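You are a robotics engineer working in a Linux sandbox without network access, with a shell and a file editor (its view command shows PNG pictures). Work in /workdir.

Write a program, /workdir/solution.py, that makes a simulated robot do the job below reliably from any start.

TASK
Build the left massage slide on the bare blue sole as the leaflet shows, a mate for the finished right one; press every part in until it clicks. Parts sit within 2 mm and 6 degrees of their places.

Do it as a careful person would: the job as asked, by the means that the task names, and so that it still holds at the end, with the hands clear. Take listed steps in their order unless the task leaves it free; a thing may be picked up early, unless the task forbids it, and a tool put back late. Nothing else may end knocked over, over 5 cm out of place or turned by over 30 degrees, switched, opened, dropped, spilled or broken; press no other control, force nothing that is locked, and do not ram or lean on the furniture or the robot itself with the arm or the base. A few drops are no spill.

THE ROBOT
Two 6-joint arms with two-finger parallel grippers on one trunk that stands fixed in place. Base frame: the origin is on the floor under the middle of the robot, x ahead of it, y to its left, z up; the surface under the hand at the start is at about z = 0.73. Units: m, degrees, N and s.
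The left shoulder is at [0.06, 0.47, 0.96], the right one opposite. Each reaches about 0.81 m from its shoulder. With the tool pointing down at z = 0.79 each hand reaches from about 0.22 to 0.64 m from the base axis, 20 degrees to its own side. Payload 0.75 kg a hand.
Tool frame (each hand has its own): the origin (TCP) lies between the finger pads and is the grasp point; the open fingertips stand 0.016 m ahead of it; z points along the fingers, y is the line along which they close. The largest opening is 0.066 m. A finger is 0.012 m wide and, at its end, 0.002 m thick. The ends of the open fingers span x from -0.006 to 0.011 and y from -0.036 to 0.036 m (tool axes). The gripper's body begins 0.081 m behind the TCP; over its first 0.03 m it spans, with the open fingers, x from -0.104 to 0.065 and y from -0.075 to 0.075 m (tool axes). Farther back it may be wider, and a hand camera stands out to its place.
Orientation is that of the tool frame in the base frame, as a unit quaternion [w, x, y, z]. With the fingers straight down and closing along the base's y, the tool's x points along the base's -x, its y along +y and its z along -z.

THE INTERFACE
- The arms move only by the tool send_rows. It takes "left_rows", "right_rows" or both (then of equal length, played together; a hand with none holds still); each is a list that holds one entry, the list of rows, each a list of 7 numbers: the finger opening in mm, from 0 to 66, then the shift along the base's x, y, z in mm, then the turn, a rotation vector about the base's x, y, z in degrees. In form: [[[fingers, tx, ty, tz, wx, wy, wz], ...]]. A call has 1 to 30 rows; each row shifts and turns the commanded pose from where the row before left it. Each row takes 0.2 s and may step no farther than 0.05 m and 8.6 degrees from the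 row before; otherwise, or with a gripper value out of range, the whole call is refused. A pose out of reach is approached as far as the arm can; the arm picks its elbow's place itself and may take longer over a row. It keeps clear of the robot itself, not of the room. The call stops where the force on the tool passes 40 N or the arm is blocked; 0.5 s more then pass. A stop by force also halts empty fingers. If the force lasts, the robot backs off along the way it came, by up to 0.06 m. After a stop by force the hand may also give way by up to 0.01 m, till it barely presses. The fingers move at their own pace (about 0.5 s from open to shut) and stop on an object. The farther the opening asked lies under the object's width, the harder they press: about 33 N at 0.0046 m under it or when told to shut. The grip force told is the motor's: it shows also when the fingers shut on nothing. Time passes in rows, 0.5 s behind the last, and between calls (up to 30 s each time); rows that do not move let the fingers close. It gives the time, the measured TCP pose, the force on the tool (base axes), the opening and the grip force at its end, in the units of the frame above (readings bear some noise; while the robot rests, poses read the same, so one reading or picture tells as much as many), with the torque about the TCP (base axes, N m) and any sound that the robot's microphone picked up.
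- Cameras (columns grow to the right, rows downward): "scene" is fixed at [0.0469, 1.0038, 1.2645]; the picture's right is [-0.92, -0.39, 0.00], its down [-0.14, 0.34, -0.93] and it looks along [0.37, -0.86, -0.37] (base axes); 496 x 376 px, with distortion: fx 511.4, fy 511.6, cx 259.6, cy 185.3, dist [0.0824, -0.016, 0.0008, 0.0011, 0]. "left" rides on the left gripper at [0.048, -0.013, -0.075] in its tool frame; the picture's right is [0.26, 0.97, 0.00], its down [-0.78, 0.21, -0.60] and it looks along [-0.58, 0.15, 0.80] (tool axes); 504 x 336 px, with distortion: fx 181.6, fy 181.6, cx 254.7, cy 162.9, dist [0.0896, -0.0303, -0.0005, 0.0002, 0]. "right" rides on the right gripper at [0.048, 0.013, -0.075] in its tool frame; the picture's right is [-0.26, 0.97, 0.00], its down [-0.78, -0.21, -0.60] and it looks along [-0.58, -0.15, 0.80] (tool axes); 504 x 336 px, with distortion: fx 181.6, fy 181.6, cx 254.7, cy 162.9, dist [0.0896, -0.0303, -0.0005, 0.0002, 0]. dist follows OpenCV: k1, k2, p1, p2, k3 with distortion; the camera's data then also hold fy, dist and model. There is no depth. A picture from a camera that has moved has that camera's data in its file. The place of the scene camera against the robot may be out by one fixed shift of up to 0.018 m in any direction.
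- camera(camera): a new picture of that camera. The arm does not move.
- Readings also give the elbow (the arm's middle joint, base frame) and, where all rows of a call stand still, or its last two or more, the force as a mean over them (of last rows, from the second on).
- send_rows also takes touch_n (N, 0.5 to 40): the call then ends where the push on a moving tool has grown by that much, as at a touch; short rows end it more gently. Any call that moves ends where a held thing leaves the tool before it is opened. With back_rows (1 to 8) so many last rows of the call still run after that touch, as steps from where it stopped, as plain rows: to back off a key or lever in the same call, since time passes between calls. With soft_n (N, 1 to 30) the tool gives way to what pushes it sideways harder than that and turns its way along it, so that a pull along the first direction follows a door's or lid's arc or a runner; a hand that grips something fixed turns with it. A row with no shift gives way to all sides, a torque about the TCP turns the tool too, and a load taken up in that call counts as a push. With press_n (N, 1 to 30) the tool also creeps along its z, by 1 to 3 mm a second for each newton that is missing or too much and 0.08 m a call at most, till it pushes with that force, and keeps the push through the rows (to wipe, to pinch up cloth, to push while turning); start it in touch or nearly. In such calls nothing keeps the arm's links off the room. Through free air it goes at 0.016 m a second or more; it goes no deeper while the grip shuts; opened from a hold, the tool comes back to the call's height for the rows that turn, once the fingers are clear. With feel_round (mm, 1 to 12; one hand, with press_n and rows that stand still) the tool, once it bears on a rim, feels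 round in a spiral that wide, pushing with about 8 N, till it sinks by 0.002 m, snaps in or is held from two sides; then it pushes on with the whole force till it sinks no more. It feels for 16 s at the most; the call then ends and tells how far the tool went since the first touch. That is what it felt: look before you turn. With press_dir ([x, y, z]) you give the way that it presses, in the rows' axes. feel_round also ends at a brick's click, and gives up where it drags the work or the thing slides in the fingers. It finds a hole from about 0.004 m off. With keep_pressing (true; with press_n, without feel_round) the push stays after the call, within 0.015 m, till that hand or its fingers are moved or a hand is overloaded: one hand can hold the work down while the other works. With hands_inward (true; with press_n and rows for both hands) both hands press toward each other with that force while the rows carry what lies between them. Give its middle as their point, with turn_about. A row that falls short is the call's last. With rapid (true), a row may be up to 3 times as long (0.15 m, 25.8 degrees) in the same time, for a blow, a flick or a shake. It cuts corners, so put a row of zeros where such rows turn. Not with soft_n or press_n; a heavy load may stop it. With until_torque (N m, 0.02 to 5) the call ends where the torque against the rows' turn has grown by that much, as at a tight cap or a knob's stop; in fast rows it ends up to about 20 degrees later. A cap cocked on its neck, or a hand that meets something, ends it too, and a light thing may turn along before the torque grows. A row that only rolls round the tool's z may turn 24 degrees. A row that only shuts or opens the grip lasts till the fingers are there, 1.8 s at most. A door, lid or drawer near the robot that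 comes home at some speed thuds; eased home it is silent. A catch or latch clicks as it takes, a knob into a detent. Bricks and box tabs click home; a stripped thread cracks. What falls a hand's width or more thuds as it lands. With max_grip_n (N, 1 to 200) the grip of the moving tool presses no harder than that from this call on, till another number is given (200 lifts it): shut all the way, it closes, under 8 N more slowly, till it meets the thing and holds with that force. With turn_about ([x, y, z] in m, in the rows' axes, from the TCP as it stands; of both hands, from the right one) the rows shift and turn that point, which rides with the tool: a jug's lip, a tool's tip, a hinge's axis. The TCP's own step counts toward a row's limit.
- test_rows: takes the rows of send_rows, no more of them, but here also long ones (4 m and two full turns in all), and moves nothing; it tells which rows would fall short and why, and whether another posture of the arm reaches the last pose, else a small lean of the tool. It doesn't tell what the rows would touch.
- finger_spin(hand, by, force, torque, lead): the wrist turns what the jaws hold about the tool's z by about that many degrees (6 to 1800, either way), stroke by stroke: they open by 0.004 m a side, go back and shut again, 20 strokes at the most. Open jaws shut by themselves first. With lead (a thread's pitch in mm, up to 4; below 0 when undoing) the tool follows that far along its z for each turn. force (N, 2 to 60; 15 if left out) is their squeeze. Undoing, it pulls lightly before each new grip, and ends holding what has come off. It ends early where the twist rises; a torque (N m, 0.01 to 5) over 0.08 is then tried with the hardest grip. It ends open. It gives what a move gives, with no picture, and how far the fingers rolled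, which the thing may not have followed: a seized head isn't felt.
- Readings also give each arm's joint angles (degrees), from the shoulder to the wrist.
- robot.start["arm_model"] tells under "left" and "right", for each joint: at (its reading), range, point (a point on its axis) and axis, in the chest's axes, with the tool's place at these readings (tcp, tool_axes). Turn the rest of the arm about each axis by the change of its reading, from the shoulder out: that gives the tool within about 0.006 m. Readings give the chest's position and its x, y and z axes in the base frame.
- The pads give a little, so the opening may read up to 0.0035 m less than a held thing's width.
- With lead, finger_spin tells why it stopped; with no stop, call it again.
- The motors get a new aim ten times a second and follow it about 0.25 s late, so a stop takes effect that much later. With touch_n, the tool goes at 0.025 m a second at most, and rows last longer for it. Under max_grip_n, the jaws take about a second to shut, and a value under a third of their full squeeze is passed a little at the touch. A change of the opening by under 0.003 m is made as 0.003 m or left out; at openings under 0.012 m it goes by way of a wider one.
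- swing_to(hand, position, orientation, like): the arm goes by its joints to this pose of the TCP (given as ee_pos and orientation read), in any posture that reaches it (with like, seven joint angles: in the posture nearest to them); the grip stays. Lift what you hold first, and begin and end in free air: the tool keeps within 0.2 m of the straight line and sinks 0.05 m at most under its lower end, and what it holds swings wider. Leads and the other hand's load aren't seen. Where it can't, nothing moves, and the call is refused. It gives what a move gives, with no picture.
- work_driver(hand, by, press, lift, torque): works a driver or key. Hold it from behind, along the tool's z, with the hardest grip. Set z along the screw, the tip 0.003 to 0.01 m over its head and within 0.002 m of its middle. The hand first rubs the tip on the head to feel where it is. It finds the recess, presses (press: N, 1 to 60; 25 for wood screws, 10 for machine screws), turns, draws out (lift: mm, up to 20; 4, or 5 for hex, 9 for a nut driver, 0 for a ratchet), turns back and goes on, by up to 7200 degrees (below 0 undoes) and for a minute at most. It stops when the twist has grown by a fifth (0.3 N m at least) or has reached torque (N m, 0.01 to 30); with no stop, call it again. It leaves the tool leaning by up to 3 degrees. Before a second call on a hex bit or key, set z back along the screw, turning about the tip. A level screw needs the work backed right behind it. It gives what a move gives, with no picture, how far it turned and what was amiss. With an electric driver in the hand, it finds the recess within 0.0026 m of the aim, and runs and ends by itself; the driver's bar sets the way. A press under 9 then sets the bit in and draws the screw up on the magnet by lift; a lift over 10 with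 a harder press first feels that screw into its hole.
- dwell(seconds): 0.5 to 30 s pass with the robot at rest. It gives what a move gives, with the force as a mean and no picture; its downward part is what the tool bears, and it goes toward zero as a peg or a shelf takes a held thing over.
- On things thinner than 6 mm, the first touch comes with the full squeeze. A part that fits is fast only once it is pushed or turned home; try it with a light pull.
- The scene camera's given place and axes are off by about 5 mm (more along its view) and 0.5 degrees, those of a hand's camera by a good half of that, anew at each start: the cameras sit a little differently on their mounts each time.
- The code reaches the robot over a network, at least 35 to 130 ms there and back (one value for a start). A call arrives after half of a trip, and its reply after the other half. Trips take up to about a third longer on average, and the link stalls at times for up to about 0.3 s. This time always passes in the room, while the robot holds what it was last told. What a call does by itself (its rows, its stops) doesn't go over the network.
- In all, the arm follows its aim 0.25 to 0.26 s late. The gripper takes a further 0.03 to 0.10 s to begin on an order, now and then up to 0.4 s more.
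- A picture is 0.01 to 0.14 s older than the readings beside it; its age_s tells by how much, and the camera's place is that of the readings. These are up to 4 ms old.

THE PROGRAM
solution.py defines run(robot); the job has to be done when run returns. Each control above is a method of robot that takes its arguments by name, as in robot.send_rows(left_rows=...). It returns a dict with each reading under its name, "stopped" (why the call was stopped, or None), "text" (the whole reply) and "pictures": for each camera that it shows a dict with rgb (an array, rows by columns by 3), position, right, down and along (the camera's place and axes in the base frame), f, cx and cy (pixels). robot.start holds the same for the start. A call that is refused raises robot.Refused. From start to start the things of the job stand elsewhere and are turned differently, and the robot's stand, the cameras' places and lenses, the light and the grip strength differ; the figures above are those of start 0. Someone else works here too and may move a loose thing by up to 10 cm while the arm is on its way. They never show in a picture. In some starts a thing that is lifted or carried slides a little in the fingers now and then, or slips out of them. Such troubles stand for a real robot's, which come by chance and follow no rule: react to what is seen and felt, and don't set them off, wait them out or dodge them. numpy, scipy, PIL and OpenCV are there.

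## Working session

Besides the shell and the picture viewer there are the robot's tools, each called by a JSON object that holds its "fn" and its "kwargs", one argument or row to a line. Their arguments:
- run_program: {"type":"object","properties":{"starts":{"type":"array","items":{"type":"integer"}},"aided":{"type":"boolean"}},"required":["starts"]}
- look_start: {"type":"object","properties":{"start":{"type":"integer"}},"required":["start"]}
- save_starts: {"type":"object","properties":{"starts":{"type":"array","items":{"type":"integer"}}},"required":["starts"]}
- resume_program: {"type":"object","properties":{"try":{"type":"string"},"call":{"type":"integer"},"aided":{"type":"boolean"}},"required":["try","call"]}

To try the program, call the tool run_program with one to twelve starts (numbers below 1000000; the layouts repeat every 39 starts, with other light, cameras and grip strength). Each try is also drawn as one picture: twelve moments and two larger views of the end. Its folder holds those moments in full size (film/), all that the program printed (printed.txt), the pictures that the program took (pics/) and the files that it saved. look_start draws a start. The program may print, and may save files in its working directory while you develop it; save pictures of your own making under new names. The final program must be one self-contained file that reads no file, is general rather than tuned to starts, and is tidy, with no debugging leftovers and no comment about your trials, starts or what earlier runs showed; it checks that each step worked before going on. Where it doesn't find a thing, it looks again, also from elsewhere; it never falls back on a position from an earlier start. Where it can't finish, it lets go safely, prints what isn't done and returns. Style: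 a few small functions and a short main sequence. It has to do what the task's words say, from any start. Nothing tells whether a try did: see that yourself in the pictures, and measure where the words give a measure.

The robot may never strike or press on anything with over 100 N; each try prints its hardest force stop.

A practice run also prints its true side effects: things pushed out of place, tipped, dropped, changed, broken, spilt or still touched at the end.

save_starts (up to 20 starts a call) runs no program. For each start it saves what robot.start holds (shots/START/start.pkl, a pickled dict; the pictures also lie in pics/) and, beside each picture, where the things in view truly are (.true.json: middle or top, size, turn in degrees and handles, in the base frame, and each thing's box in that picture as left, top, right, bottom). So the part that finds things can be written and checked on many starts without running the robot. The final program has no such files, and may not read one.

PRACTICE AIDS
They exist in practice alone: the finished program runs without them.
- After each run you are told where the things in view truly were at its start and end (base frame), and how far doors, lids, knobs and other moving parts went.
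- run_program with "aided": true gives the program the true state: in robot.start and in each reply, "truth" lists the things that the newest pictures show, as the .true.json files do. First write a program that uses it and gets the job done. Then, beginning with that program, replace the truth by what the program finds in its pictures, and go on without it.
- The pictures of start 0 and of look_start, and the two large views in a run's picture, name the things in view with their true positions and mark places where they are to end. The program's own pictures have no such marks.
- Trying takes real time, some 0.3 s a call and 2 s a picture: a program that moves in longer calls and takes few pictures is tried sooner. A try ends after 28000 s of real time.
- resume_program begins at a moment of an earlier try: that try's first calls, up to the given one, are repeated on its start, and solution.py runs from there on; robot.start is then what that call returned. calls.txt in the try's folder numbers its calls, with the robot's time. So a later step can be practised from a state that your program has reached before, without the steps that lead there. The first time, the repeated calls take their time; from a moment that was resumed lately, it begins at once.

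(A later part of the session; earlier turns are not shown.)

```bash
cd /workdir && wc -l sol.py && cat solution.py && sed -n 1,460p sol.py
```

```text
906 sol.py
import sys; sys.path.insert(0,'/workdir')
import harness
run=harness.runner()
from collections import namedtuple
from contextlib import suppress
from itertools import product

import cv2
import numpy as np
from scipy.interpolate import CubicSpline
from scipy.spatial.distance import cdist
from scipy.spatial.transform import Rotation

inv, norm = np.linalg.inv, np.linalg.norm
TABLE, OVERHEAD = 730, 835


class Trouble(Exception):
    pass


# ---------------------------------------------------------------- poses

def pose(shift=(0, 0, 0), turn=(0, 0, 0)):
    T = np.eye(4)
    T[:3, :3] = cv2.Rodrigues(np.radians(np.array(turn, float)))[0]
    T[:3, 3] = shift
    return T


def flat(x, y, z, yaw=0):
    return pose((x, y, z), (0, 0, yaw))


def pointing_down(x, y, z, yaw, tilt):
    """A tool pose whose fingers lean by tilt toward the heading yaw."""
    return flat(x, y, z, yaw) @ pose(turn=(0, 180 - tilt, 0))


def up(height):
    return pose((0, 0, height))


def apart(A, B):
    """The shift and the turn that take pose B to pose A."""
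    return np.r_[A[:3, 3] - B[:3, 3], Rotation.from_matrix(A[:3, :3] @ B[:3, :3].T).as_rotvec(degrees=True)]


def yaw_of(T):
    return np.degrees(np.arctan2(T[1, 0], T[0, 0]))


def carry(T, points):
    return np.asarray(points, float) @ T[:3, :3].T + T[:3, 3]


# ---------------------------------------------------------------- shapes

def oblong(a, b, r, n=32):
    """A rectangle of half sizes a and b, grown by r with round corners."""
    t = (np.arange(n) + 0.5) * 2 * np.pi / n
    P = np.c_[np.cos(t), np.sin(t)]
    return r * P + np.sign(P) * (a, b)


def disc(r, x=0, y=0):
    return oblong(0, 0, r) + (x, y)


def level(outline, *heights):
    return np.vstack([np.c_[outline, np.full(len(outline), z)] for z in heights])


def along(loop, step):
    """Evenly spaced points on a closed polygon, and for each a point a little farther on."""
    loop = np.vstack([loop, loop[:1]])
    s = np.r_[0, np.cumsum(norm(np.diff(loop, axis=0), axis=1))]
    at = np.arange(step / 2, s[-1], step)
    return [np.c_[tuple(np.interp(at + d, s, c) for c in loop.T)] for d in (0, 0.02)]


def smooth(loop):
    loop = np.vstack([loop, loop[:1]])
    s = np.r_[0, np.cumsum(norm(np.diff(loop, axis=0), axis=1))]
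    return CubicSpline(s, loop, bc_type='periodic')(np.linspace(0, s[-1], 120, endpoint=False))


class Solid:
    """A one-coloured body: convex pieces, or a slab (outline, thickness) below z = 0; and the rims of its holes."""

    def __init__(self, colour, pieces=(), slab=None, holes=()):
        self.colour, self.pieces, self.slab, self.holes = colour, pieces or [level(slab[0], 0)], slab, holes
        self.corners = np.vstack(self.pieces)
        self.top = self.corners[:, 2].max()

    def loops(self, eye):
        """The outlines that are seen from the point eye."""
        if self.slab:
            outline, thickness = self.slab
            edge, ray = np.roll(outline, -1, 0) - outline, eye[:2] - outline
            return [np.c_[outline, -thickness * (edge[:, 1] * ray[:, 0] > edge[:, 0] * ray[:, 1])]]
        loops = []
        for piece in self.pieces:
            rays = piece - eye
            ahead = rays.mean(0)
            plane = rays @ np.linalg.svd([ahead])[2][1:].T / (rays @ ahead)[:, None]
            loops.append(piece[cv2.convexHull(plane.astype(np.float32), returnPoints=False)[:, 0]])
        return loops


def pegged(solid, r, length, *places):
    return Solid(solid.colour, solid.pieces + [level(disc(r, x), -length, 0) for x in places])


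def sunk(solid, depth=0):
    """What stands out of a surface at this height."""
    return Solid(solid.colour, [np.maximum(p, (-999, -999, depth)) for p in solid.pieces if p[:, 2].max() > depth], holes=solid.holes)


def pad(colour, a, r, height, top_r, top, bottom=0):
    return Solid(colour, [np.vstack([level(oblong(a, 0, r), bottom, height), level(oblong(a, 0, top_r), top)])])


def fivefold(colour, outline, height):
    return Solid(colour, [carry(flat(0, 0, 0, yaw), level(outline, 0, height)) for yaw in range(0, 360, 72)])


def strap(span, height):
    """An arched band with a tab under each foot and a hole in its top."""
    t = np.linspace(0, np.pi / 2, 7)
    sides = [np.r_[[[span + d, 0]], np.c_[14 + (span + d - 14) * abs(np.cos(t)) ** 1.08,
                                          13.7 + (height + d - 13.7) * np.sin(t) ** 1.08]] for d in (2.1, -2.1)]
    outer, inner = (np.r_[side, side[::-1] * (-1, 1)] for side in sides)
    band = [np.array([[x, y, z] for x, z in (*outer[k:k + 2], *inner[k:k + 2]) for y in (-17, 17)])
            for k in range(len(outer) - 1)]
    tabs = [level(oblong(2.1, 12, 0, 4) + (x, 0), -8.8, 0) for x in (span, -span)]
    return Solid('pale', band + tabs, holes=[level(disc(3.3), height + 2.1)])


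def fingers(gap, *pieces):
    return Solid('dark', [(np.array(p) + (0, gap / 2, 0)) * (1, side, 1) for p in pieces for side in (1, -1)])


FINGER = [[7.8, 0, 15.9], [7.8, 2.6, 15.9], [-1.7, 0, 15.7], [15.8, 18.1, -22], [-22.5, 5.7, -42]]
KNUCKLES = [[[18, 6, -31], [8, 24, -10], [27, 6, -39], [27, 27, -48], [33, 11, -61], [26, 27, -56], [-23, 4, -44], [-28, 45, -59]],
            [[27, 10, -50], [29, 21, -53], [27, 10, -75], [8, 8, -75], [-26, 9, -65], [-1, 40, -82], [-20, 4, -46], [-37, 13, -55]]]

STUDS = {colour: pegged(pad(colour, 0, 8.5, 7.4, 7.2, 9.4), 3.9, 8.7, 0) for colour in ('red', 'yellow', 'green')}
PEG_HOLES = [(x, y) for y in (-75, -44) for x in (-28, 0, 28)] + [(20, 50), (20, 20), (20, -10), (-17, 34), (-17, 6), (-19, -105), (13, -105)]
SOLE = Solid('blue', slab=(smooth(np.array([
    [-28.2, 121.3], [-38.3, 105.3], [-41.5, 82.9], [-40.9, 53.1], [-42.8, 22.9], [-50.7, -17.1], [-54.8, -53.2],
    [-54.2, -82.9], [-44.8, -112.7], [-22.7, -130.3], [3.4, -132.6], [27.1, -125.3], [44.0, -106.9], [52.8, -81.1],
    [54.5, -47.7], [51.0, -12.2], [44.6, 27.4], [41.7, 63.2], [41.9, 87.2], [37.9, 106.7], [28.8, 120.6],
    [14.6, 126.9], [-3.8, 128.1]])), 9),
    holes=[level(disc(4.4, *hole), 0) for hole in PEG_HOLES] + [level(disc(24.5, 0, 92), 0)]
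    + [level(oblong(2.55, 12.65, 0, 4) + (side * x, y), 0) for x, y in ((41, -16), (47, -62)) for side in (1, -1)])
BOARD = Solid('wood', slab=(along(oblong(95, 95, 5) + (25, -25), 2)[0], 12),
              holes=[level(disc(4.4, *hole), 0) for hole in [*product((-50, 0, 50), repeat=2), (69, -90), (101, -90), (100, 16), (100, 44)]]
              + [level(disc(3.4, x, -100), 0) for x in (-50, 0)])
RIDGE = pegged(pad('purple', 18.6, 7.45, 8.4, 6.2, 9.2), 3.8, 8.7, -16, 16)
ARCH = pegged(pad('orange', 14, 12.9, 10.4, 11.5, 11), 3.8, 8.7, -14, 14)
CUSHION = pad('pale', 0, 24, 8.4, 21, 11, -9)
STAR = pegged(fivefold('orange', np.array([[-12.7, 0], [-5.9, 4.4], [3.7, 0], [-5.9, -4.4]]), 8.1), 2.8, 6.6, 0)
FLOWER = pegged(fivefold('pink', np.r_[disc(4.7, -7.07), [[0, 3], [0, -3]]], 7.9), 2.8, 6.6, 0)
LOW, TALL = strap(47, 41.4), strap(41.1, 56.8)


# ---------------------------------------------------------------- pictures

SHADES = dict(table=[(120, 134, 116), (76, 85, 73), (160, 174, 155)], wood=[(145, 113, 74), (90, 70, 44)],
              red=[(160, 54, 44), (100, 30, 20), (100, 44, 40)], yellow=[(175, 144, 37), (110, 85, 17), (135, 110, 40)],
              green=[(60, 120, 60), (42, 82, 36), (58, 100, 62)],
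              orange=[(185, 104, 41), (114, 59, 18), (140, 80, 52), (185, 125, 95)], purple=[(112, 78, 134), (70, 46, 80)],
              pink=[(180, 107, 123), (105, 57, 61)], blue=[(53, 75, 110), (30, 43, 61), (100, 122, 155)], dark=[(32, 32, 30)],
              pale=[(205, 201, 189), (131, 131, 121), (145, 146, 142), (82, 84, 80)])
OVEREXPOSED = 252, 254, 242
FADES = dict(blue=(-1, 0, 1), wood=(1, 0, -1), pale=(1, 1, 1))    # the mix of red, green and blue that drops in a hole


def tint(rgb):
    log = np.log(np.asarray(rgb, np.float32) + 8)
    return np.stack([log[..., 0] - log[..., 1], log[..., 2] - log[..., 1], 0.25 * log.max(-1)], -1)


def white_balance(rgb):
    """The gains that give the table top its known shade."""
    t = tint(rgb)
    table = (abs(t[..., 0] + 0.13) < 0.11) & (abs(t[..., 1] + 0.14) < 0.12) & (rgb[..., 1] > 75)
    return SHADES['table'][0] / np.median(rgb[table], axis=0)


def sample(image, uv, outside=0):
    uv = uv.astype(np.float32)
    return cv2.remap(image, uv[..., 0], uv[..., 1], cv2.INTER_LINEAR, borderValue=outside)


class View:
    """A picture, the camera's pose, each pixel's share of each colour, and the pixels that the hand covers."""

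    def __init__(self, picture, gains, camera, covers):
        self.lens, self.camera = picture, camera
        self.rgb = (picture['rgb'] * gains).astype(np.float32)
        tints = tint(cv2.GaussianBlur(self.rgb, (0, 0), 0.5)).reshape(-1, 3)
        known = dict(SHADES, pale=SHADES['pale'] + [gains * OVEREXPOSED])
        far = np.array([cdist(tint(shades), tints).min(0) for shades in known.values()], np.float32)
        like = np.exp((far.min(0) - far) / 0.02)
        self.share = dict(zip(SHADES, (like / like.sum(0)).reshape(-1, *self.rgb.shape[:2])))
        self.hidden = np.pad(np.zeros(np.subtract(self.rgb.shape[:2], 2), np.uint8), 1, constant_values=255)
        self.cover(covers)

    def cover(self, covers):
        mask = np.zeros_like(self.hidden)
        for solid, T in covers:
            for loop in solid.loops(self.eye(T)):
                self.paint(mask, carry(T, loop), 255)
        self.hidden = self.hidden | cv2.dilate(mask, np.ones((7, 7), np.uint8))

    def eye(self, T):
        return carry(inv(T), self.camera[:3, 3])

    def pixels(self, points):
        lens, X = self.lens, carry(inv(self.camera), points)
        k1, k2, p1, p2, k3 = lens['dist']
        x, y = np.clip(X[..., :2] / np.maximum(X[..., 2:], 1), -1.6, 1.6).T
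        r = x * x + y * y
        s = np.minimum(r, 3)
        grow = 1 + s * (k1 + s * (k2 + s * k3))
        return np.stack([lens['f'] * (x * grow + 2 * p1 * x * y + p2 * (r + 2 * x * x)) + lens['cx'],
                         lens['fy'] * (y * grow + p1 * (r + 2 * y * y) + 2 * p2 * x * y) + lens['cy']]).T

    def paint(self, image, loop, value):
        cv2.fillPoly(image, [np.round(self.pixels(along(loop, 1)[0]) * 16).astype(np.int32)], value, shift=4)


def contour(view, T, model):
    """The visible outlines of a model at T: colour, whether of a hole, points and their outward picture normals."""
    names = list(model)
    names[1:] = sorted(names[1:], key=lambda name: -norm(view.eye(T @ model[name][1] @ up(model[name][0].top))))
    label, outlines = np.zeros_like(view.hidden), []
    for number, name in enumerate(names, 1):
        solid, place = model[name]
        for hole, loops in enumerate((solid.loops(view.eye(T @ place)), solid.holes)):
            for loop in loops:
                view.paint(label, carry(T @ place, loop), 0 if hole else number)
                outlines.append((solid.colour, hole, number, carry(place, loop)))
    label |= view.hidden
    for colour, hole, number, loop in outlines:
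        points, ahead = along(loop, 1 if np.ptp(loop, axis=0).max() < 120 else 2.5)
        uv = view.pixels(carry(T, points))
        tangent = view.pixels(carry(T, ahead)) - uv
        normal = tangent[:, ::-1] * (1, -1) / (norm(tangent, axis=1, keepdims=True) + 1e-9)
        normal *= np.sign(np.sum(normal * (uv - uv.mean(0)))) * (-1 if hole else 1)
        inner, outer = (sample(label, np.round(uv + k * normal)[None], 255)[0] for k in (-1.5, 1.8))
        keep = (inner == number) & (outer < number) & (norm(tangent, axis=1) > 0.004)
        if keep.any():
            yield colour, hole, points[keep], normal[keep]


def find_edges(view, uv, normal, colour, hole, reach):
    """How far along each normal the colour ends (pixels), and whether it does."""
    t = np.arange(-reach - 2.5, reach + 2.6, 0.5)
    line = uv[:, None] + normal[:, None] * t[:, None]
    rgb, share = sample(view.rgb, line), sample(view.share[colour], line)
    if hole:
        lit = np.percentile(rgb[..., 2] * share, 80, axis=1)[:, None] + 1
        share = share * np.clip((rgb[..., 2] / lit - 0.55) / 0.3, 0, 1)
    drop = (share[:, 1:-9] + share[:, 2:-8] + share[:, 3:-7] - share[:, 7:-3] - share[:, 8:-2] - share[:, 9:-1]) / 3
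    contrast = norm(rgb[:, 4:-6] - rgb[:, 6:-4], axis=2) / (rgb[:, 5:-5].max(2) + 20)
    best = np.argmax((drop > 0.4) * drop * contrast * np.exp(-(t[5:-5] / reach) ** 2), axis=1)
    rows = np.arange(len(uv))
    near = rgb[rows[:, None], best[:, None] + np.arange(1, 10)]
    change = np.array([FADES[colour]]) if hole else near[:, :2].mean(1) - near[:, -2:].mean(1)
    slope = np.maximum(-np.diff((near * change[:, None]).sum(2), axis=1), 0) ** 2 + 1e-9
    return t[best + 5] + slope @ np.arange(-1.75, 1.8, 0.5) / slope.sum(1), drop[rows, best] > 0.4


Fit = namedtuple('Fit', 'support pose')
DEBUG = []


def fit(view, guess, model, free, farthest):
    """Moves a model from a guessed pose onto edges at most so many pixels off; free: how far it may shift and turn.
    Gives the share of its visible outline that the picture bears out (little where little is visible), and the pose."""
    d, prior = np.zeros(6), 1 / np.square(free)

    def moved(d):
        return guess @ pose(d[:3], d[3:])

    for reach in [farthest] + [r for r in (40, 28, 20, 14, 10, 6, 3, 2) if r < farthest]:
        found = []
        for colour, hole, points, normal in contour(view, moved(d), model):
            if hole and reach > 10:    # from afar, one hole looks like the next
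                continue
            uv = view.pixels(carry(moved(d), points))
            offset, seen = find_edges(view, uv, normal, colour, hole, reach)
            found.append((points, normal, (uv * normal).sum(1) + offset, seen))
        if not found:
            return Fit(0, guess)
        points, normal, edge, seen = map(np.concatenate, zip(*found))

        def miss(d):
            return edge - (view.pixels(carry(moved(d), points)) * normal).sum(1)

        for scale in reach / np.arange(2, 6):
            r = miss(d)
            J = np.array([(r - miss(d + e)) / 0.01 for e in np.eye(6) * 0.01])
            weighted = J * seen / (scale ** 2 + r ** 2) / 6
            d = d + np.linalg.solve(weighted @ J.T + np.diag(prior), weighted @ r - prior * d)
    DEBUG.append(dict(view=view, T=moved(d), points=points, seen=seen, r=miss(d), sd=np.sqrt(np.diag(inv(weighted @ J.T + np.diag(prior))))))
    return Fit(np.sum(seen & (abs(miss(d)) < 1)) / (len(seen) + 5), moved(d))


def best(*fits):
    return max(fits, key=lambda found: found.support)


def alone(solid):
    return {'it': (solid, np.eye(4))}


def probes(solids, floor):
    """Points that lie inside some solids or on the table round them, by colour."""
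    found, corners = {}, []
    for solid, place in solids:
        for piece in solid.pieces:
            piece = carry(place, piece)
            corners.append(piece[:, :2])
            inside = piece[np.linspace(0, len(piece) - 1, 20 if solid.slab else 4).astype(int)]
            inward = piece.mean(0) - inside
            found.setdefault(solid.colour, []).extend(inside + inward * np.minimum(0.4, 7 / norm(inward, axis=1))[:, None])
    grown = (np.vstack(corners)[:, None] + disc(9)[::4]).reshape(-1, 2).astype(np.float32)
    ring = along(cv2.convexHull(grown)[:, 0], 1)[0]
    found['table'] = level(ring[::len(ring) // 20], floor)
    return {colour: np.array(points)[::1 + len(points) // 30] for colour, points in found.items()}


def search(view, model, guess, radius=160):
    """The likeliest poses of a model that lies on the table, turned any way, within a distance of a guess."""
    stance = pose(-guess[:3, 3]) @ guess
    colours = probes([(solid, stance @ place) for solid, place in model.values()], TABLE - guess[2, 3])
    spots = np.mgrid[-radius:radius + 1:7, -radius:radius + 1:7, 0:1].reshape(3, -1).T + guess[:3, 3]
    yaws, scores = np.arange(0, 360, 10), 1
    for colour, points in colours.items():
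        share = cv2.GaussianBlur(np.where(view.hidden, np.float32(0.5), view.share[colour]), (0, 0), 1.5)
        turned = [(spots[:, None] + carry(flat(0, 0, 0, yaw), points)).reshape(-1, 3) for yaw in yaws]
        scores *= 0.1 + np.array([sample(share, view.pixels(p).reshape(len(spots), -1, 2), 0.5).mean(1) for p in turned])
    for _ in range(6):
        yaw, spot = np.unravel_index(scores.argmax(), scores.shape)
        if scores[yaw, spot] < 0.45 ** len(colours):
            break
        yield flat(*spots[spot], yaws[yaw]) @ stance
        scores[np.ix_(abs((yaws - yaws[yaw] + 180) % 360 - 180) < 45, norm(spots - spots[spot], axis=1) < 30)] = 0


# ---------------------------------------------------------------- arms

JOINTS = [0, 1, 3, 4, 5, 6]
PLAY = np.array([0.17, 0.9, 0.2, 0.15, 0.1, 0.15])    # how far friction lets each joint trail its aim
HAND = np.mgrid[-104:66:13, -75:76:15, -111:-80:15].reshape(3, -1).T
GIVE = np.array([0.73, 0.2, 0.11, 1.2, 0.25, 0])        # degrees that each joint yields to 1 N m


class Arm:
    def __init__(self, robot, side):
        self.robot, self.side = robot, side
        model, chest = robot.start['arm_model'][side], np.array(robot.start['chest position'])
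        self.at, axes = np.array(model['at'])[JOINTS], np.array(model['axis'])[JOINTS]
        self.axes = axes / norm(axes, axis=1, keepdims=True)
        self.points = (np.array(model['point'])[JOINTS] + chest) * 1000
        self.home = pose((model['tcp'] + chest) * 1000, Rotation.from_matrix(np.transpose(model['tool_axes'])).as_rotvec(True))
        self.sign = 1 if side == 'right' else -1
        self.mount = flat(48, self.sign * 12.85, -74.5, 90 + self.sign * 14.83) @ pose(turn=(-36.62, 0, 0))
        self.gains = white_balance(robot.start['pictures'][side]['rgb'])
        self.opening, self.lead, self.clicks = 66, np.zeros(6), 0
        self.part = self.way = self.origin = self.gripped = self.held = None
        self.read(robot.start)

    def forward(self, q):
        """The tool's pose at these joint angles, and its Jacobian."""
        T, axes, points = np.eye(4), [], []
        for axis, point, angle in zip(self.axes, self.points, q - self.at):
            axes.append(T[:3, :3] @ axis)
            points.append(carry(T, point))
            turn = pose(turn=axis * angle)
            turn[:3, 3] = point - carry(turn, point)
            T = T @ turn
        T = T @ self.home
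        return T, np.c_[np.radians(np.cross(axes, T[:3, 3] - points)), axes].T

    def solve(self, target, q):
        for _ in range(25):
            T, J = self.forward(q)
            step = np.linalg.solve(J, apart(target, T))
            q = q + step / max(1, abs(step).max() / 15)
            if abs(step).max() < 0.002:
                break
        return q

    def posture(self, tool):
        """Roughly the joint angles for a pose, elbow up and wrist unflipped."""
        x, y, z = wrist = carry(tool, (0, 0, -200)) - self.points[1]
        heading, rise, fold = np.degrees([np.arctan2(y, x), np.arcsin(z / norm(wrist)), np.arccos(min(norm(wrist) / 606, 1))])
        R = inv(flat(0, 0, 0, heading) @ pose(turn=(0, 90 - rise + fold, 0))) @ tool
        turn, bend, roll = np.degrees(np.arctan2([R[1, 2], norm(R[:2, 2]), R[2, 1]], [R[0, 2], R[2, 2], -R[2, 0]])).tolist()
        return np.array([self.sign * heading, 78.7 - rise - fold, 11.3 + 2 * fold, self.sign * turn, bend, self.sign * roll])

    def strain(self, tool):
        """How awkward a pose is for the arm: under 1 is at ease, over 10 out of reach."""
        reach = norm(carry(tool, (0, 0, -200)) - self.points[1])
        turn, bend, roll = abs(self.posture(tool)[3:])
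        trunk = max(180 - carry(tool, HAND)[:, 0].min(), 0)
        return ((max(reach - 510, 0) / 45) ** 4 + max(reach - 590, 0) * 2 + (max(60 - bend, 0) / 22) ** 4 + max(bend - 115, 0)
                + (turn / 50) ** 4 + (roll / 90) ** 2 + max(roll - 155, 0) + trunk)

    def read(self, reply):
        w, *v = reply[self.side + '_orientation']
        self.tool = pose(np.multiply(reply[self.side + '_ee_pos'], 1000), Rotation.from_quat([*v, w]).as_rotvec(True))
        self.q = self.solve(self.tool, np.array(reply[self.side + '_joint angles'])[JOINTS])
        self.gap = reply[self.side + '_finger_gap'] * 1000
        self.force = np.array(reply.get(self.side + '_mean force', reply[self.side + '_contact_force']))
        self.reply, self.clicks = reply, self.clicks + reply['text'].count('snap')

    def send(self, steps):
        for first in range(0, len(steps), 30):
            rows = [[float(v) for v in (self.opening, *step)] for step in steps[first:first + 30]]
            self.read(self.robot.send_rows(**{self.side + '_rows': [rows]}))
            if self.part and self.gap < max(self.way.width - 6, 1):
                part, self.part = self.part, None
                raise Trouble(f'the {part.name} has slipped out')
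            if self.reply['stopped']:
                break

    def drive(self, goals, pace=35):
        """Goes through joint angles: first takes up each joint's slack, then turns all evenly."""
        q, aims, steps = self.q, [self.q + self.lead], []
        for goal in goals:
            self.lead = np.where(abs(goal - q) > 0.03, np.sign(goal - q) * PLAY, self.lead)
            aims += [q + self.lead, goal + self.lead]
            q = goal
        for number, ends in enumerate(zip(aims, aims[1:])):
            path = [self.forward(a)[0] for a in np.linspace(*ends, 7)]
            longest = max(max(norm(d[:3]) / (pace if number % 2 else 20), norm(d[3:]) / 7) for d in map(apart, path[1:], path))
            path = [self.forward(a)[0] for a in np.linspace(*ends, int(np.ceil(longest * 6)) + 1)]
            steps += map(apart, path[1:], path)
        self.send(steps + [np.zeros(6)] * 2)

    def angles(self, target):
        if self.strain(target) > 150:
            raise Trouble(f'the {self.side} arm does not reach')
        return self.solve(target, self.posture(target))

    def follow(self, targets, pace=35):
        self.drive([self.angles(target) for target in targets], pace)

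    def travel(self, target):
        """Goes to a pose over the top: on the way, the shoulder keeps the hand and its load above everything."""
        points = np.vstack([HAND, (0, 0, 16)] + ([carry(self.held, self.part.solid.corners)] if self.part else []))

        def low(q):
            return carry(self.forward(q)[0], points)[:, 2].min() < OVERHEAD

        goal = self.angles(target)
        ends = np.array([self.q, goal])
```

```bash
cd /workdir && sed -n 460,960p sol.py
```

```text
        ends = np.array([self.q, goal])
        for end in ends:
            while low(end):
                end[1] -= 1
        while any(map(low, np.linspace(*ends, 7))):
            ends[:, 1] -= 1
        self.drive([*ends, goal])

    def nudge(self, target, held, pace=2):
        """A small move of what is held, by the wrist and a sinking shoulder: the other joints stick too much."""
        part, J = self.tool @ held, self.forward(self.q)[1]
        J[:3] += np.radians(np.cross(J[3:].T, part[:3, 3] - self.tool[:3, 3])).T
        miss, step = apart(target, part), np.zeros(6)
        miss[:3] = *0.7 * miss[:2], min(miss[2], 0)
        step[[1, 3, 4, 5]] = np.linalg.solve(J[np.ix_([0, 1, 2, 5], [1, 3, 4, 5])], miss[[0, 1, 2, 5]])
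        step[1] = max(step[1], 0)
        self.drive([self.q + step], pace)

    def push(self, force, rows=3):
        """Shifts the aim so that what the tool touches bears on it with about this force."""
        lever = np.degrees(self.forward(self.q)[1][:3]) / 1000
        step = apart(self.forward(self.q + GIVE * ((self.force - force) @ lever))[0], self.tool)
        self.send([step / rows] * rows + [np.zeros(6)] * 4)

    def relax(self):
        self.push(np.zeros(3))
        if norm(self.force) > 8:
            self.push(np.zeros(3))
        self.lead = np.zeros(6)

    def grip(self, opening):
        self.opening = opening
        self.send([np.zeros(6)] * 4)

    def look(self, *pieces):
        picture = self.robot.camera(camera=self.side)['pictures'][self.side]
        return View(picture, self.gains, self.tool @ self.mount, [(fingers(self.gap, *(pieces or (FINGER, *KNUCKLES))), self.tool)])

    def calibrate(self):
        """Finds the camera's true place on the hand from the outline of the open fingers, whose sheen may look grey."""
        for roll in 0, 20, -40, 20:
            if roll:
                self.follow([self.tool @ flat(0, 0, 0, roll)])
            view = self.look(*KNUCKLES)
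            view.share['dark'] += view.share['pale'] * (view.rgb[..., 1] < 95)
            model = {'fingers': (fingers(self.gap, FINGER), inv(self.mount))}
            support, T = fit(view, view.camera, model, (2, 2, 3, 0.6, 0.6, 0.6), 16)
            if support > 0.75:
                self.mount = self.mount @ inv(T) @ view.camera
                return
        raise Trouble(f'the {self.side} camera does not show its fingers')


# ---------------------------------------------------------------- things and parts

class Thing:
    """What lies loose on the table, with the parts that sit on it. stances: the ways it may lie, the usual one first."""

    def __init__(self, name, solid, zone, stances, aside=0, rival=None):
        self.name, self.model, self.pose = name, {name: (solid, np.eye(4))}, flat(*zone, 0) @ stances[0]
        self.stances, self.aside, self.rival, self.found = stances, aside, rival, False

    def settled(self, T):
        """The pose T, set down on the table."""
        stance = max(self.stances, key=lambda stance: stance[2, :3] @ T[2, :3])
        return flat(*T[:2, 3], 0, yaw_of(T)) @ stance

    def where(self, name):
        return self.pose @ self.model[name][1]

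    def corners(self):
        return np.vstack([carry(self.pose @ place, solid.corners) for solid, place in self.model.values()])[::3]


# A grip: its yaw and offset on the part, its width, and the degrees that the part may swivel in it.
Way = namedtuple('Way', 'yaw x width swivel')
# rest: the place it is taken from; seat: its place on the sole; turns: the yaws that leave it alike;
# lead: how far it slides in; height: where the fingertips end on it.
Part = namedtuple('Part', 'name solid rest seat ways turns lead height')
ANY, HALF = range(0, 360, 10), (0, 180)


def stud(colour, place, x, y):
    rest = flat(dict(red=-50, yellow=0, green=50)[colour], place, 0)
    ways = [Way(yaw, 0, 17, 1) for yaw in ANY]
    return Part(f'{colour} stud at {x}, {y}', STUDS[colour], rest, flat(x, y, 0), ways, ANY, 9, 2.5)


def oval(name, solid, rest, seat, width, length):
    ways = [Way(yaw, 0, width, 1) for yaw in HALF] + [Way(yaw + 90, 0, length, 7) for yaw in HALF]
    return Part(name, solid, rest, seat, ways, HALF, 9, 2.5)


def band(name, solid, y):
    return Part(name, solid, np.eye(4), flat(0, y, 0), [Way(yaw, 0, 34, 1) for yaw in HALF], HALF, 9, solid.top - 15)


def charm(name, solid, rest, on, x):
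    ways = [Way(yaw + half, -x if half else x, 24, 4) for yaw in range(0, 360, 72) for half in HALF]
    return Part(name, solid, rest, on.seat @ up(on.solid.top), ways, [0], 7, 2)


HEEL = Part('heel cushion', CUSHION, np.eye(4), flat(0, 92, -2), [Way(yaw, 0, 48, 1) for yaw in ANY], ANY, 11, 5)
PADS = [oval('toe ridge', RIDGE, flat(85, -90, 0), flat(-3, -105, 0), 15, 52),
        oval('arch pad', ARCH, flat(100, 30, 0, 90), flat(-17, 20, 0, 90), 26, 54)]
ROWS = [stud('red', -50, 28, -75), stud('yellow', -50, 0, -75), stud('red', 0, -28, -75),
        stud('yellow', 0, 28, -44), stud('green', 50, 0, -44), stud('yellow', 50, -28, -44),
        stud('green', -50, 20, -10), stud('red', 50, 20, 20), stud('green', 0, 20, 50)]
STRAPS = [band('low strap', LOW, -62), band('tall strap', TALL, -16)]
CHARMS = [charm('flower', FLOWER, flat(-50, -100, 0), STRAPS[0], -2.2), charm('star', STAR, flat(0, -100, 0), STRAPS[1], -3.9)]
PARTS = [HEEL] + PADS + ROWS + STRAPS + CHARMS

WORK_SPOT = flat(415, -45, 750, -90)    # where both arms reach the whole sole
FAR_SIDE = np.mgrid[605:720:20, -240:30:20, 760:821:30].reshape(3, -1).T    # the finished slide's room


# ---------------------------------------------------------------- looking

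def overlook(arm, x, y, aside):
    """A pose from which the hand's camera sees the table round a point; with aside, slantwise from the right."""
    heading = np.degrees(np.arctan2(y - arm.points[1, 1], x - arm.points[1, 0])) + aside
    poses = [(abs(tilt - aside / 2) / 10, pointing_down(x, y, 745, heading, tilt) @ pose((50, 0, -260))) for tilt in range(0, 46, 5)]
    return min(poses, key=lambda option: option[0] + arm.strain(option[1]))[1]


def match(view, thing):
    """The best fit that a search of this picture turns up for a thing."""
    fits = [Fit(0, thing.pose)]
    for stance in thing.stances:
        for guess in search(view, thing.model, flat(*thing.pose[:2, 3], 0) @ stance):
            support, T = found = fit(view, guess, thing.model, (15, 15, 10, 5, 5, 10), 14)
            if support > best(*fits).support and norm(apart(T, thing.settled(T))[3:]) < 9:
                if not thing.rival or fit(view, T, alone(thing.rival), (20, 20, 20, 5, 5, 5), 10).support < support:
                    fits.append(found)
    return best(*fits)


def find(arm, thing):
    x, y = thing.pose[:2, 3]
    for dx, dy, turn in (0, 0, 0), (70, 0, -20), (-70, 0, 20), (0, 70, 0), (0, -70, 0), (0, 0, -50):
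        arm.travel(overlook(arm, x + dx, y + dy, thing.aside + turn))
        support, T = match(arm.look(), thing)
        if support > 0.72:
            thing.pose, thing.found = thing.settled(T), True
            return
    raise Trouble(f'the {thing.name} is not to be found')


def track(arm, view):
    """Corrects the pose of the part in the fingers: by a little, or by as much as it takes if it has slid."""
    pinch = flat(*carry(inv(arm.gripped), (3, 0, 10)), arm.way.yaw)
    guess, model = arm.tool @ arm.gripped @ pinch, {'it': (arm.part.solid, inv(pinch))}
    support, T = fit(view, guess, model, (1.5, 0.6, 1.5, 0.5, 1.2, arm.way.swivel), 6)
    if support < 0.65:
        slid = best(*(fit(view, up(-drop) @ guess, model, (2, 0.6, 4, 0.5, 6, 2 * arm.way.swivel), 10) for drop in (0, 5)))
        if slid.support > support + 0.2:
            T, arm.gripped = slid.pose, inv(arm.tool) @ slid.pose @ inv(pinch)
    arm.held = inv(arm.tool) @ T @ inv(pinch)
    view.cover([(arm.part.solid, arm.tool @ arm.held)])


def realign(view, thing, name):
    """Corrects the turn of a charm, which can pivot in its hole."""
    solid, place = thing.model[name]
    support, T = best(*(fit(view, thing.where(name) @ flat(0, 0, 0, yaw), alone(solid), (1, 1, 1, 0.5, 0.5, 10), 4) for yaw in (0, -24, 24)))
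    if support > 0.65:
        thing.model[name] = solid, place @ flat(0, 0, 0, yaw_of(inv(thing.where(name)) @ T))


def observe(arm, thing, wanted=None):
    """Takes a picture and corrects the pose of a thing, of the part that is wanted from it, and of the one in hand."""
    view = arm.look()
    if arm.part:
        track(arm, view)
    found = fit(view, thing.pose, thing.model, (20, 20, 10, 4, 4, 5), 14)
    if found.support < 0.8:
        found = best(found, fit(view, thing.pose, thing.model, (20, 20, 10, 4, 4, 5), 60))
    if found.support < 0.6:
        thing.found = False
        raise Trouble(f'the {thing.name} is not where it was')
    thing.pose = found.pose
    if wanted in CHARMS:
        realign(view, thing, wanted.name)


# ---------------------------------------------------------------- handling

def grasp(way, height, tilt):
    """The tool's pose on a part, with the fingertips ending at this height in the part's frame."""
    lift = 4.8 * abs(np.sin(np.radians(tilt))) + 5 * np.cos(np.radians(tilt))
    return flat(0, 0, 0, way.yaw) @ pointing_down(way.x, 0, height + lift, 0, tilt) @ pose((-3, 0, -11))


def crowding(tool, obstacles):
    """How much some points are in the way of the gripper's body, on the scale of the arm's strain."""
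    return (max(30 - cdist(carry(tool, HAND), obstacles).min(), 0) / 8) ** 3


def best_turn(arm, part, seat, grip):
    """Of the ways round that a part can be seated, the easiest for the arm: its strain and the part's pose."""
    return min(((arm.strain(T @ grip), T) for T in (seat @ flat(0, 0, 0, turn) for turn in part.turns)), key=lambda o: o[0])


def plan(arm, part, places, obstacles, seat=None):
    """The way to grip a part, and the tool's pose on it, that suit all these poses of the part and its seat best."""
    options = []
    for way, tilt in product(part.ways, range(-10, 41, 5)):
        grip = grasp(way, part.height, tilt)
        cost = ((tilt - 5) / 25) ** 2 + 1.5 * way.swivel + max(arm.strain(T @ grip) for T in places)
        if cost < min([60] + [option[0] for option in options]):
            cost += crowding(places[0] @ grip, obstacles) + (0 if seat is None else best_turn(arm, part, seat, grip)[0])
        options.append((cost, way, grip))
    cost, way, grip = min(options, key=lambda option: option[0])
    if cost > 60:
        raise Trouble(f'the {part.name} is out of reach')
    return way, grip


def lower(arm, target, held):
    """Brings a frame that rides with the tool down to a pose in small steps, or until something bears."""
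    for _ in range(12):
        *aside, above = (arm.tool @ held - target)[:3, 3]
        if above < 0.8 and norm(aside) < 1.3 or arm.force[2] > 6:
            break
        arm.nudge(up(max(above - 2, 0)) @ target, held)


def take(arm, thing, part, way, grip):
    """Closes the fingers on a part of a thing."""
    arm.opening, arm.way = min(way.width + 22, 66), way
    planned = thing.where(part.name)
    arm.travel(up(70) @ planned @ grip)
    for height in 30, 12, 5:
        observe(arm, thing, part)
        change = apart(thing.where(part.name), planned)
        if norm(change[:2]) > 45 or abs(change[5]) > 20:
            thing.found = False
            raise Trouble(f'the {part.name} has moved')
        arm.follow([up(height) @ thing.where(part.name) @ grip], pace=height / 2)
    lower(arm, thing.where(part.name) @ grip @ up(13), up(13))
    arm.grip(0)
    try:
        if not max(way.width - 5, 1) < arm.gap < way.width + 4:
            raise Trouble(f'the grip on the {part.name} missed')
        observe(arm, thing, part)
    except Trouble:
        let_go(arm)
        raise
    arm.held = arm.gripped = inv(arm.tool) @ thing.where(part.name)


def let_go(arm):
    arm.relax()
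    arm.part = None
    arm.grip(np.clip(arm.way.width + 9, 26, 66))
    arm.follow([arm.tool @ up(-20), arm.tool @ up(-45)], pace=8)


def lift(arm, part, start):
    arm.part, arm.origin = part, start
    arm.follow([up(14) @ start @ inv(arm.held), up(40) @ start @ inv(arm.held)], pace=4)


def set_down(arm, target):
    arm.travel(up(40) @ target @ inv(arm.held))
    arm.follow([up(12) @ target @ inv(arm.held)], pace=6)
    lower(arm, up(-12) @ target, arm.held)
    let_go(arm)


def stand_up(arm, part, strap, obstacles):
    """Sets a fallen strap on its feet by one leg. Where the hand has no room to lean, it lays it elsewhere instead."""
    def awkward(tool):
        return arm.strain(tool) + crowding(tool, obstacles)

    way = Way(-90, -7, 5, 1)
    legs = [pose((side * (part.solid.corners[:, 0].max() - 2.1), 0, 3), (0, -8 * side, 0)) for side in (1, -1)]
    leg = min(legs, key=lambda leg: awkward(strap.pose @ leg @ grasp(way, -4, 50)))
    leaning = leg @ grasp(way, -4, 50)
    room = awkward(strap.pose @ leaning) < 12
    spots = [flat(x, y, 0, yaw) @ strap.stances[0 if room else 1]
             for x, y, yaw in product(range(340, 560, 70), range(-420, -200, 70), range(0, 360, 20))]
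    spot = min(spots, key=lambda T: awkward(T @ leaning) + max(90 - cdist([T[:3, 3]], obstacles).min(), 0))
    take(arm, strap, part, way, leaning if room else leg @ grasp(way, -4, 85))
    lift(arm, part, strap.pose)
    set_down(arm, spot)
    strap.pose = spot


def enter(arm, seat):
    """Lowers the held part in small steps, keeping it over its seat. Whether it has slid in."""
    lead = arm.part.lead
    for _ in range(25):
        at = (inv(seat) @ arm.tool @ arm.held)[:3, 3]
        if at[2] < lead - 3.5 or arm.force[2] > 6.5:
            break
        lined_up = norm(at[:2]) < 0.8 or abs(at[2] - lead - 1.5) > 1.5
        arm.nudge(seat @ up(at[2] - max(1.2 * lined_up, (at[2] - lead - 2) / 2)), arm.held)
    return at[2] < lead - 3.5


def insert(arm, sole):
    """Slides the held part into its seat; where it meets a rim, it tries again a little to one side. Gives its place."""
    part = arm.part
    place = inv(sole.pose) @ best_turn(arm, part, sole.pose @ part.seat, inv(arm.held))[1]
    arm.travel(up(50) @ sole.pose @ place @ inv(arm.held))
    swivel = [(0, 0, sign * arm.way.swivel) for sign in (0.7, -0.7) if arm.way.swivel > 5]
    for ahead, aside, yaw in [(0, 0, 0)] * 2 + swivel + [(1.3, 0, 0), (-1.3, 0, 0), (0, 1.3, 0), (0, -1.3, 0), (2.5, 0, 0), (-2.5, 0, 0)]:
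        aim = place @ flat(*carry(flat(0, 0, 0, arm.way.yaw), (ahead, aside, 0)), yaw)
        for height in 16, 7:
            observe(arm, sole)
            arm.follow([sole.pose @ aim @ up(part.lead + height) @ inv(arm.held)], pace=height / 2)
        observe(arm, sole)
        if enter(arm, sole.pose @ aim):
            return place
        arm.follow([up(25) @ arm.tool], pace=4)
    raise Trouble(f'the {part.name} does not go in')


def press(arm, clicks):
    """Pushes down, harder and harder, until more clicks have been heard than these."""
    for force in 8, 14, 20, 26, 31, 35, 37:
        arm.push(np.array([0, 0, force]))
        if arm.clicks > clicks:
            return
    arm.relax()
    arm.follow([up(25) @ arm.tool], pace=4)
    raise Trouble(f'the {arm.part.name} does not click')


def slide(arm, sole, handle, goal):
    """Slides the sole to a pose by one of its parts, in strokes that swing it round its heel."""
    place = sole.model[handle.name][1]
    for _ in range(5):
        heel = sole.settled(sole.pose) @ HEEL.seat
        left = apart(goal @ HEEL.seat, heel)
        if norm(left[:2]) < 15 and abs(left[5]) < 8:
            return
        share = 1 / np.ceil(abs(left[5]) / 62 + 0.01)
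        path = [flat(*heel[:3, 3] + t * left[:3] * (share == 1), yaw_of(heel) + t * share * left[5]) @ inv(HEEL.seat) @ place
                for t in np.linspace(0, 1, 7)]
        take(arm, sole, handle, *plan(arm, handle, path[::3], FAR_SIDE))
        start = flat(*sole.where(handle.name)[:3, 3], yaw_of(sole.where(handle.name)))
        arm.follow([up(start[2, 3] - T[2, 3] + 4) @ T @ inv(start) @ arm.tool for T in path], pace=8)
        arm.push(np.array([0, 0, 4]))
        sole.pose = arm.tool @ arm.held @ inv(place)
        let_go(arm)
        observe(arm, sole)
    raise Trouble('the sole does not slide')


def persist(action, *arguments):
    """Runs an action again after a trouble, a few times."""
    for _ in range(7):
        try:
            return action(*arguments)
        except Trouble as trouble:
            print(f'{trouble}: trying again')
    return action(*arguments)


# ---------------------------------------------------------------- the job

class Job:
    def __init__(self, robot):
        self.left, self.right = Arm(robot, 'left'), Arm(robot, 'right')
        self.sole = Thing('sole', SOLE, (480, -110), [up(750)])
        self.board = Thing('board', BOARD, (500, 200), [up(742)])
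        self.board.model.update({part.name: (sunk(part.solid), part.rest) for part in PADS + ROWS + CHARMS})
        standing_or_fallen = [up(739), pose((0, 0, 747), (90, 0, 0))]
        self.loose = {HEEL.name: Thing(HEEL.name, CUSHION, (610, -320), [up(739)]),
                      STRAPS[0].name: Thing(STRAPS[0].name, LOW, (480, -340), standing_or_fallen, 60, TALL),
                      STRAPS[1].name: Thing(STRAPS[1].name, TALL, (530, -370), standing_or_fallen, 60, LOW)}
        self.home = None

    def park(self, arm):
        rest = pointing_down(300, -360 * arm.sign, 960, 0, 0)
        if norm(apart(rest, arm.tool)[:3]) > 50:
            arm.travel(rest)

    def use(self, arm, *things):
        """Gives an arm the table to itself, and has it find those of some things whose place is not known."""
        self.park(self.left if arm is self.right else self.right)
        for thing in things:
            if not thing.found:
                find(arm, thing)
        return arm

    def survey(self):
        self.left.calibrate()
        self.right.calibrate()
        self.use(self.right, self.sole, *reversed(self.loose.values()))
        self.home = self.sole.pose

    def move_sole(self, goal):
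        handle = STRAPS[1]._replace(height=TALL.top - 10) if STRAPS[1].name in self.sole.model else HEEL
        slide(self.use(self.right, self.sole), self.sole, handle, goal)

    def fetch(self, arm, part):
        source = self.loose.get(part.name, self.board)
        obstacles = np.vstack([FAR_SIDE] + [thing.corners() for thing in (self.sole, *self.loose.values()) if thing is not source])
        self.use(arm, source)
        while source.pose[2, 2] < 0.7:
            stand_up(arm, part, source, obstacles)
        take(arm, source, part, *plan(arm, part, [source.where(part.name)], obstacles, self.sole.pose @ part.seat))
        lift(arm, part, source.where(part.name))
        if source is self.board:
            del source.model[part.name]

    def mount(self, part):
        if part.name in self.sole.model:
            return
        arm = self.right if part.name in self.loose else self.left
        self.use(arm, self.sole)
        off = apart(self.sole.pose, WORK_SPOT)
        if arm is self.left and (norm(off[:2]) > 45 or abs(off[5]) > 20):
            self.move_sole(WORK_SPOT)
        if not self.use(arm).part:
            self.fetch(arm, part)
        clicks = arm.clicks
        place = insert(arm, self.sole)
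        press(arm, clicks)
        self.sole.model[part.name] = sunk(part.solid, max(-part.seat[2, 3], 0)), place
        self.loose.pop(part.name, None)
        let_go(arm)
        print('DONE', part.name)

    def withdraw(self):
        """Puts back whatever is still in hand and takes both hands away."""
        for arm in self.left, self.right:
            with suppress(Trouble, arm.robot.Refused):
                if arm.part:
                    set_down(arm, arm.origin)
                self.park(arm)


def run(robot):
    job = Job(robot)
    try:
        persist(job.survey)
        for part in PARTS:
            persist(job.mount, part)
        persist(job.move_sole, job.home)
    except (Trouble, robot.Refused) as trouble:
        missing = [part.name for part in PARTS if part.name not in job.sole.model]
        print(f'Stopped: {trouble}. Not done:', ', '.join(missing) or 'sliding the sole back to its place')
    job.withdraw()
```

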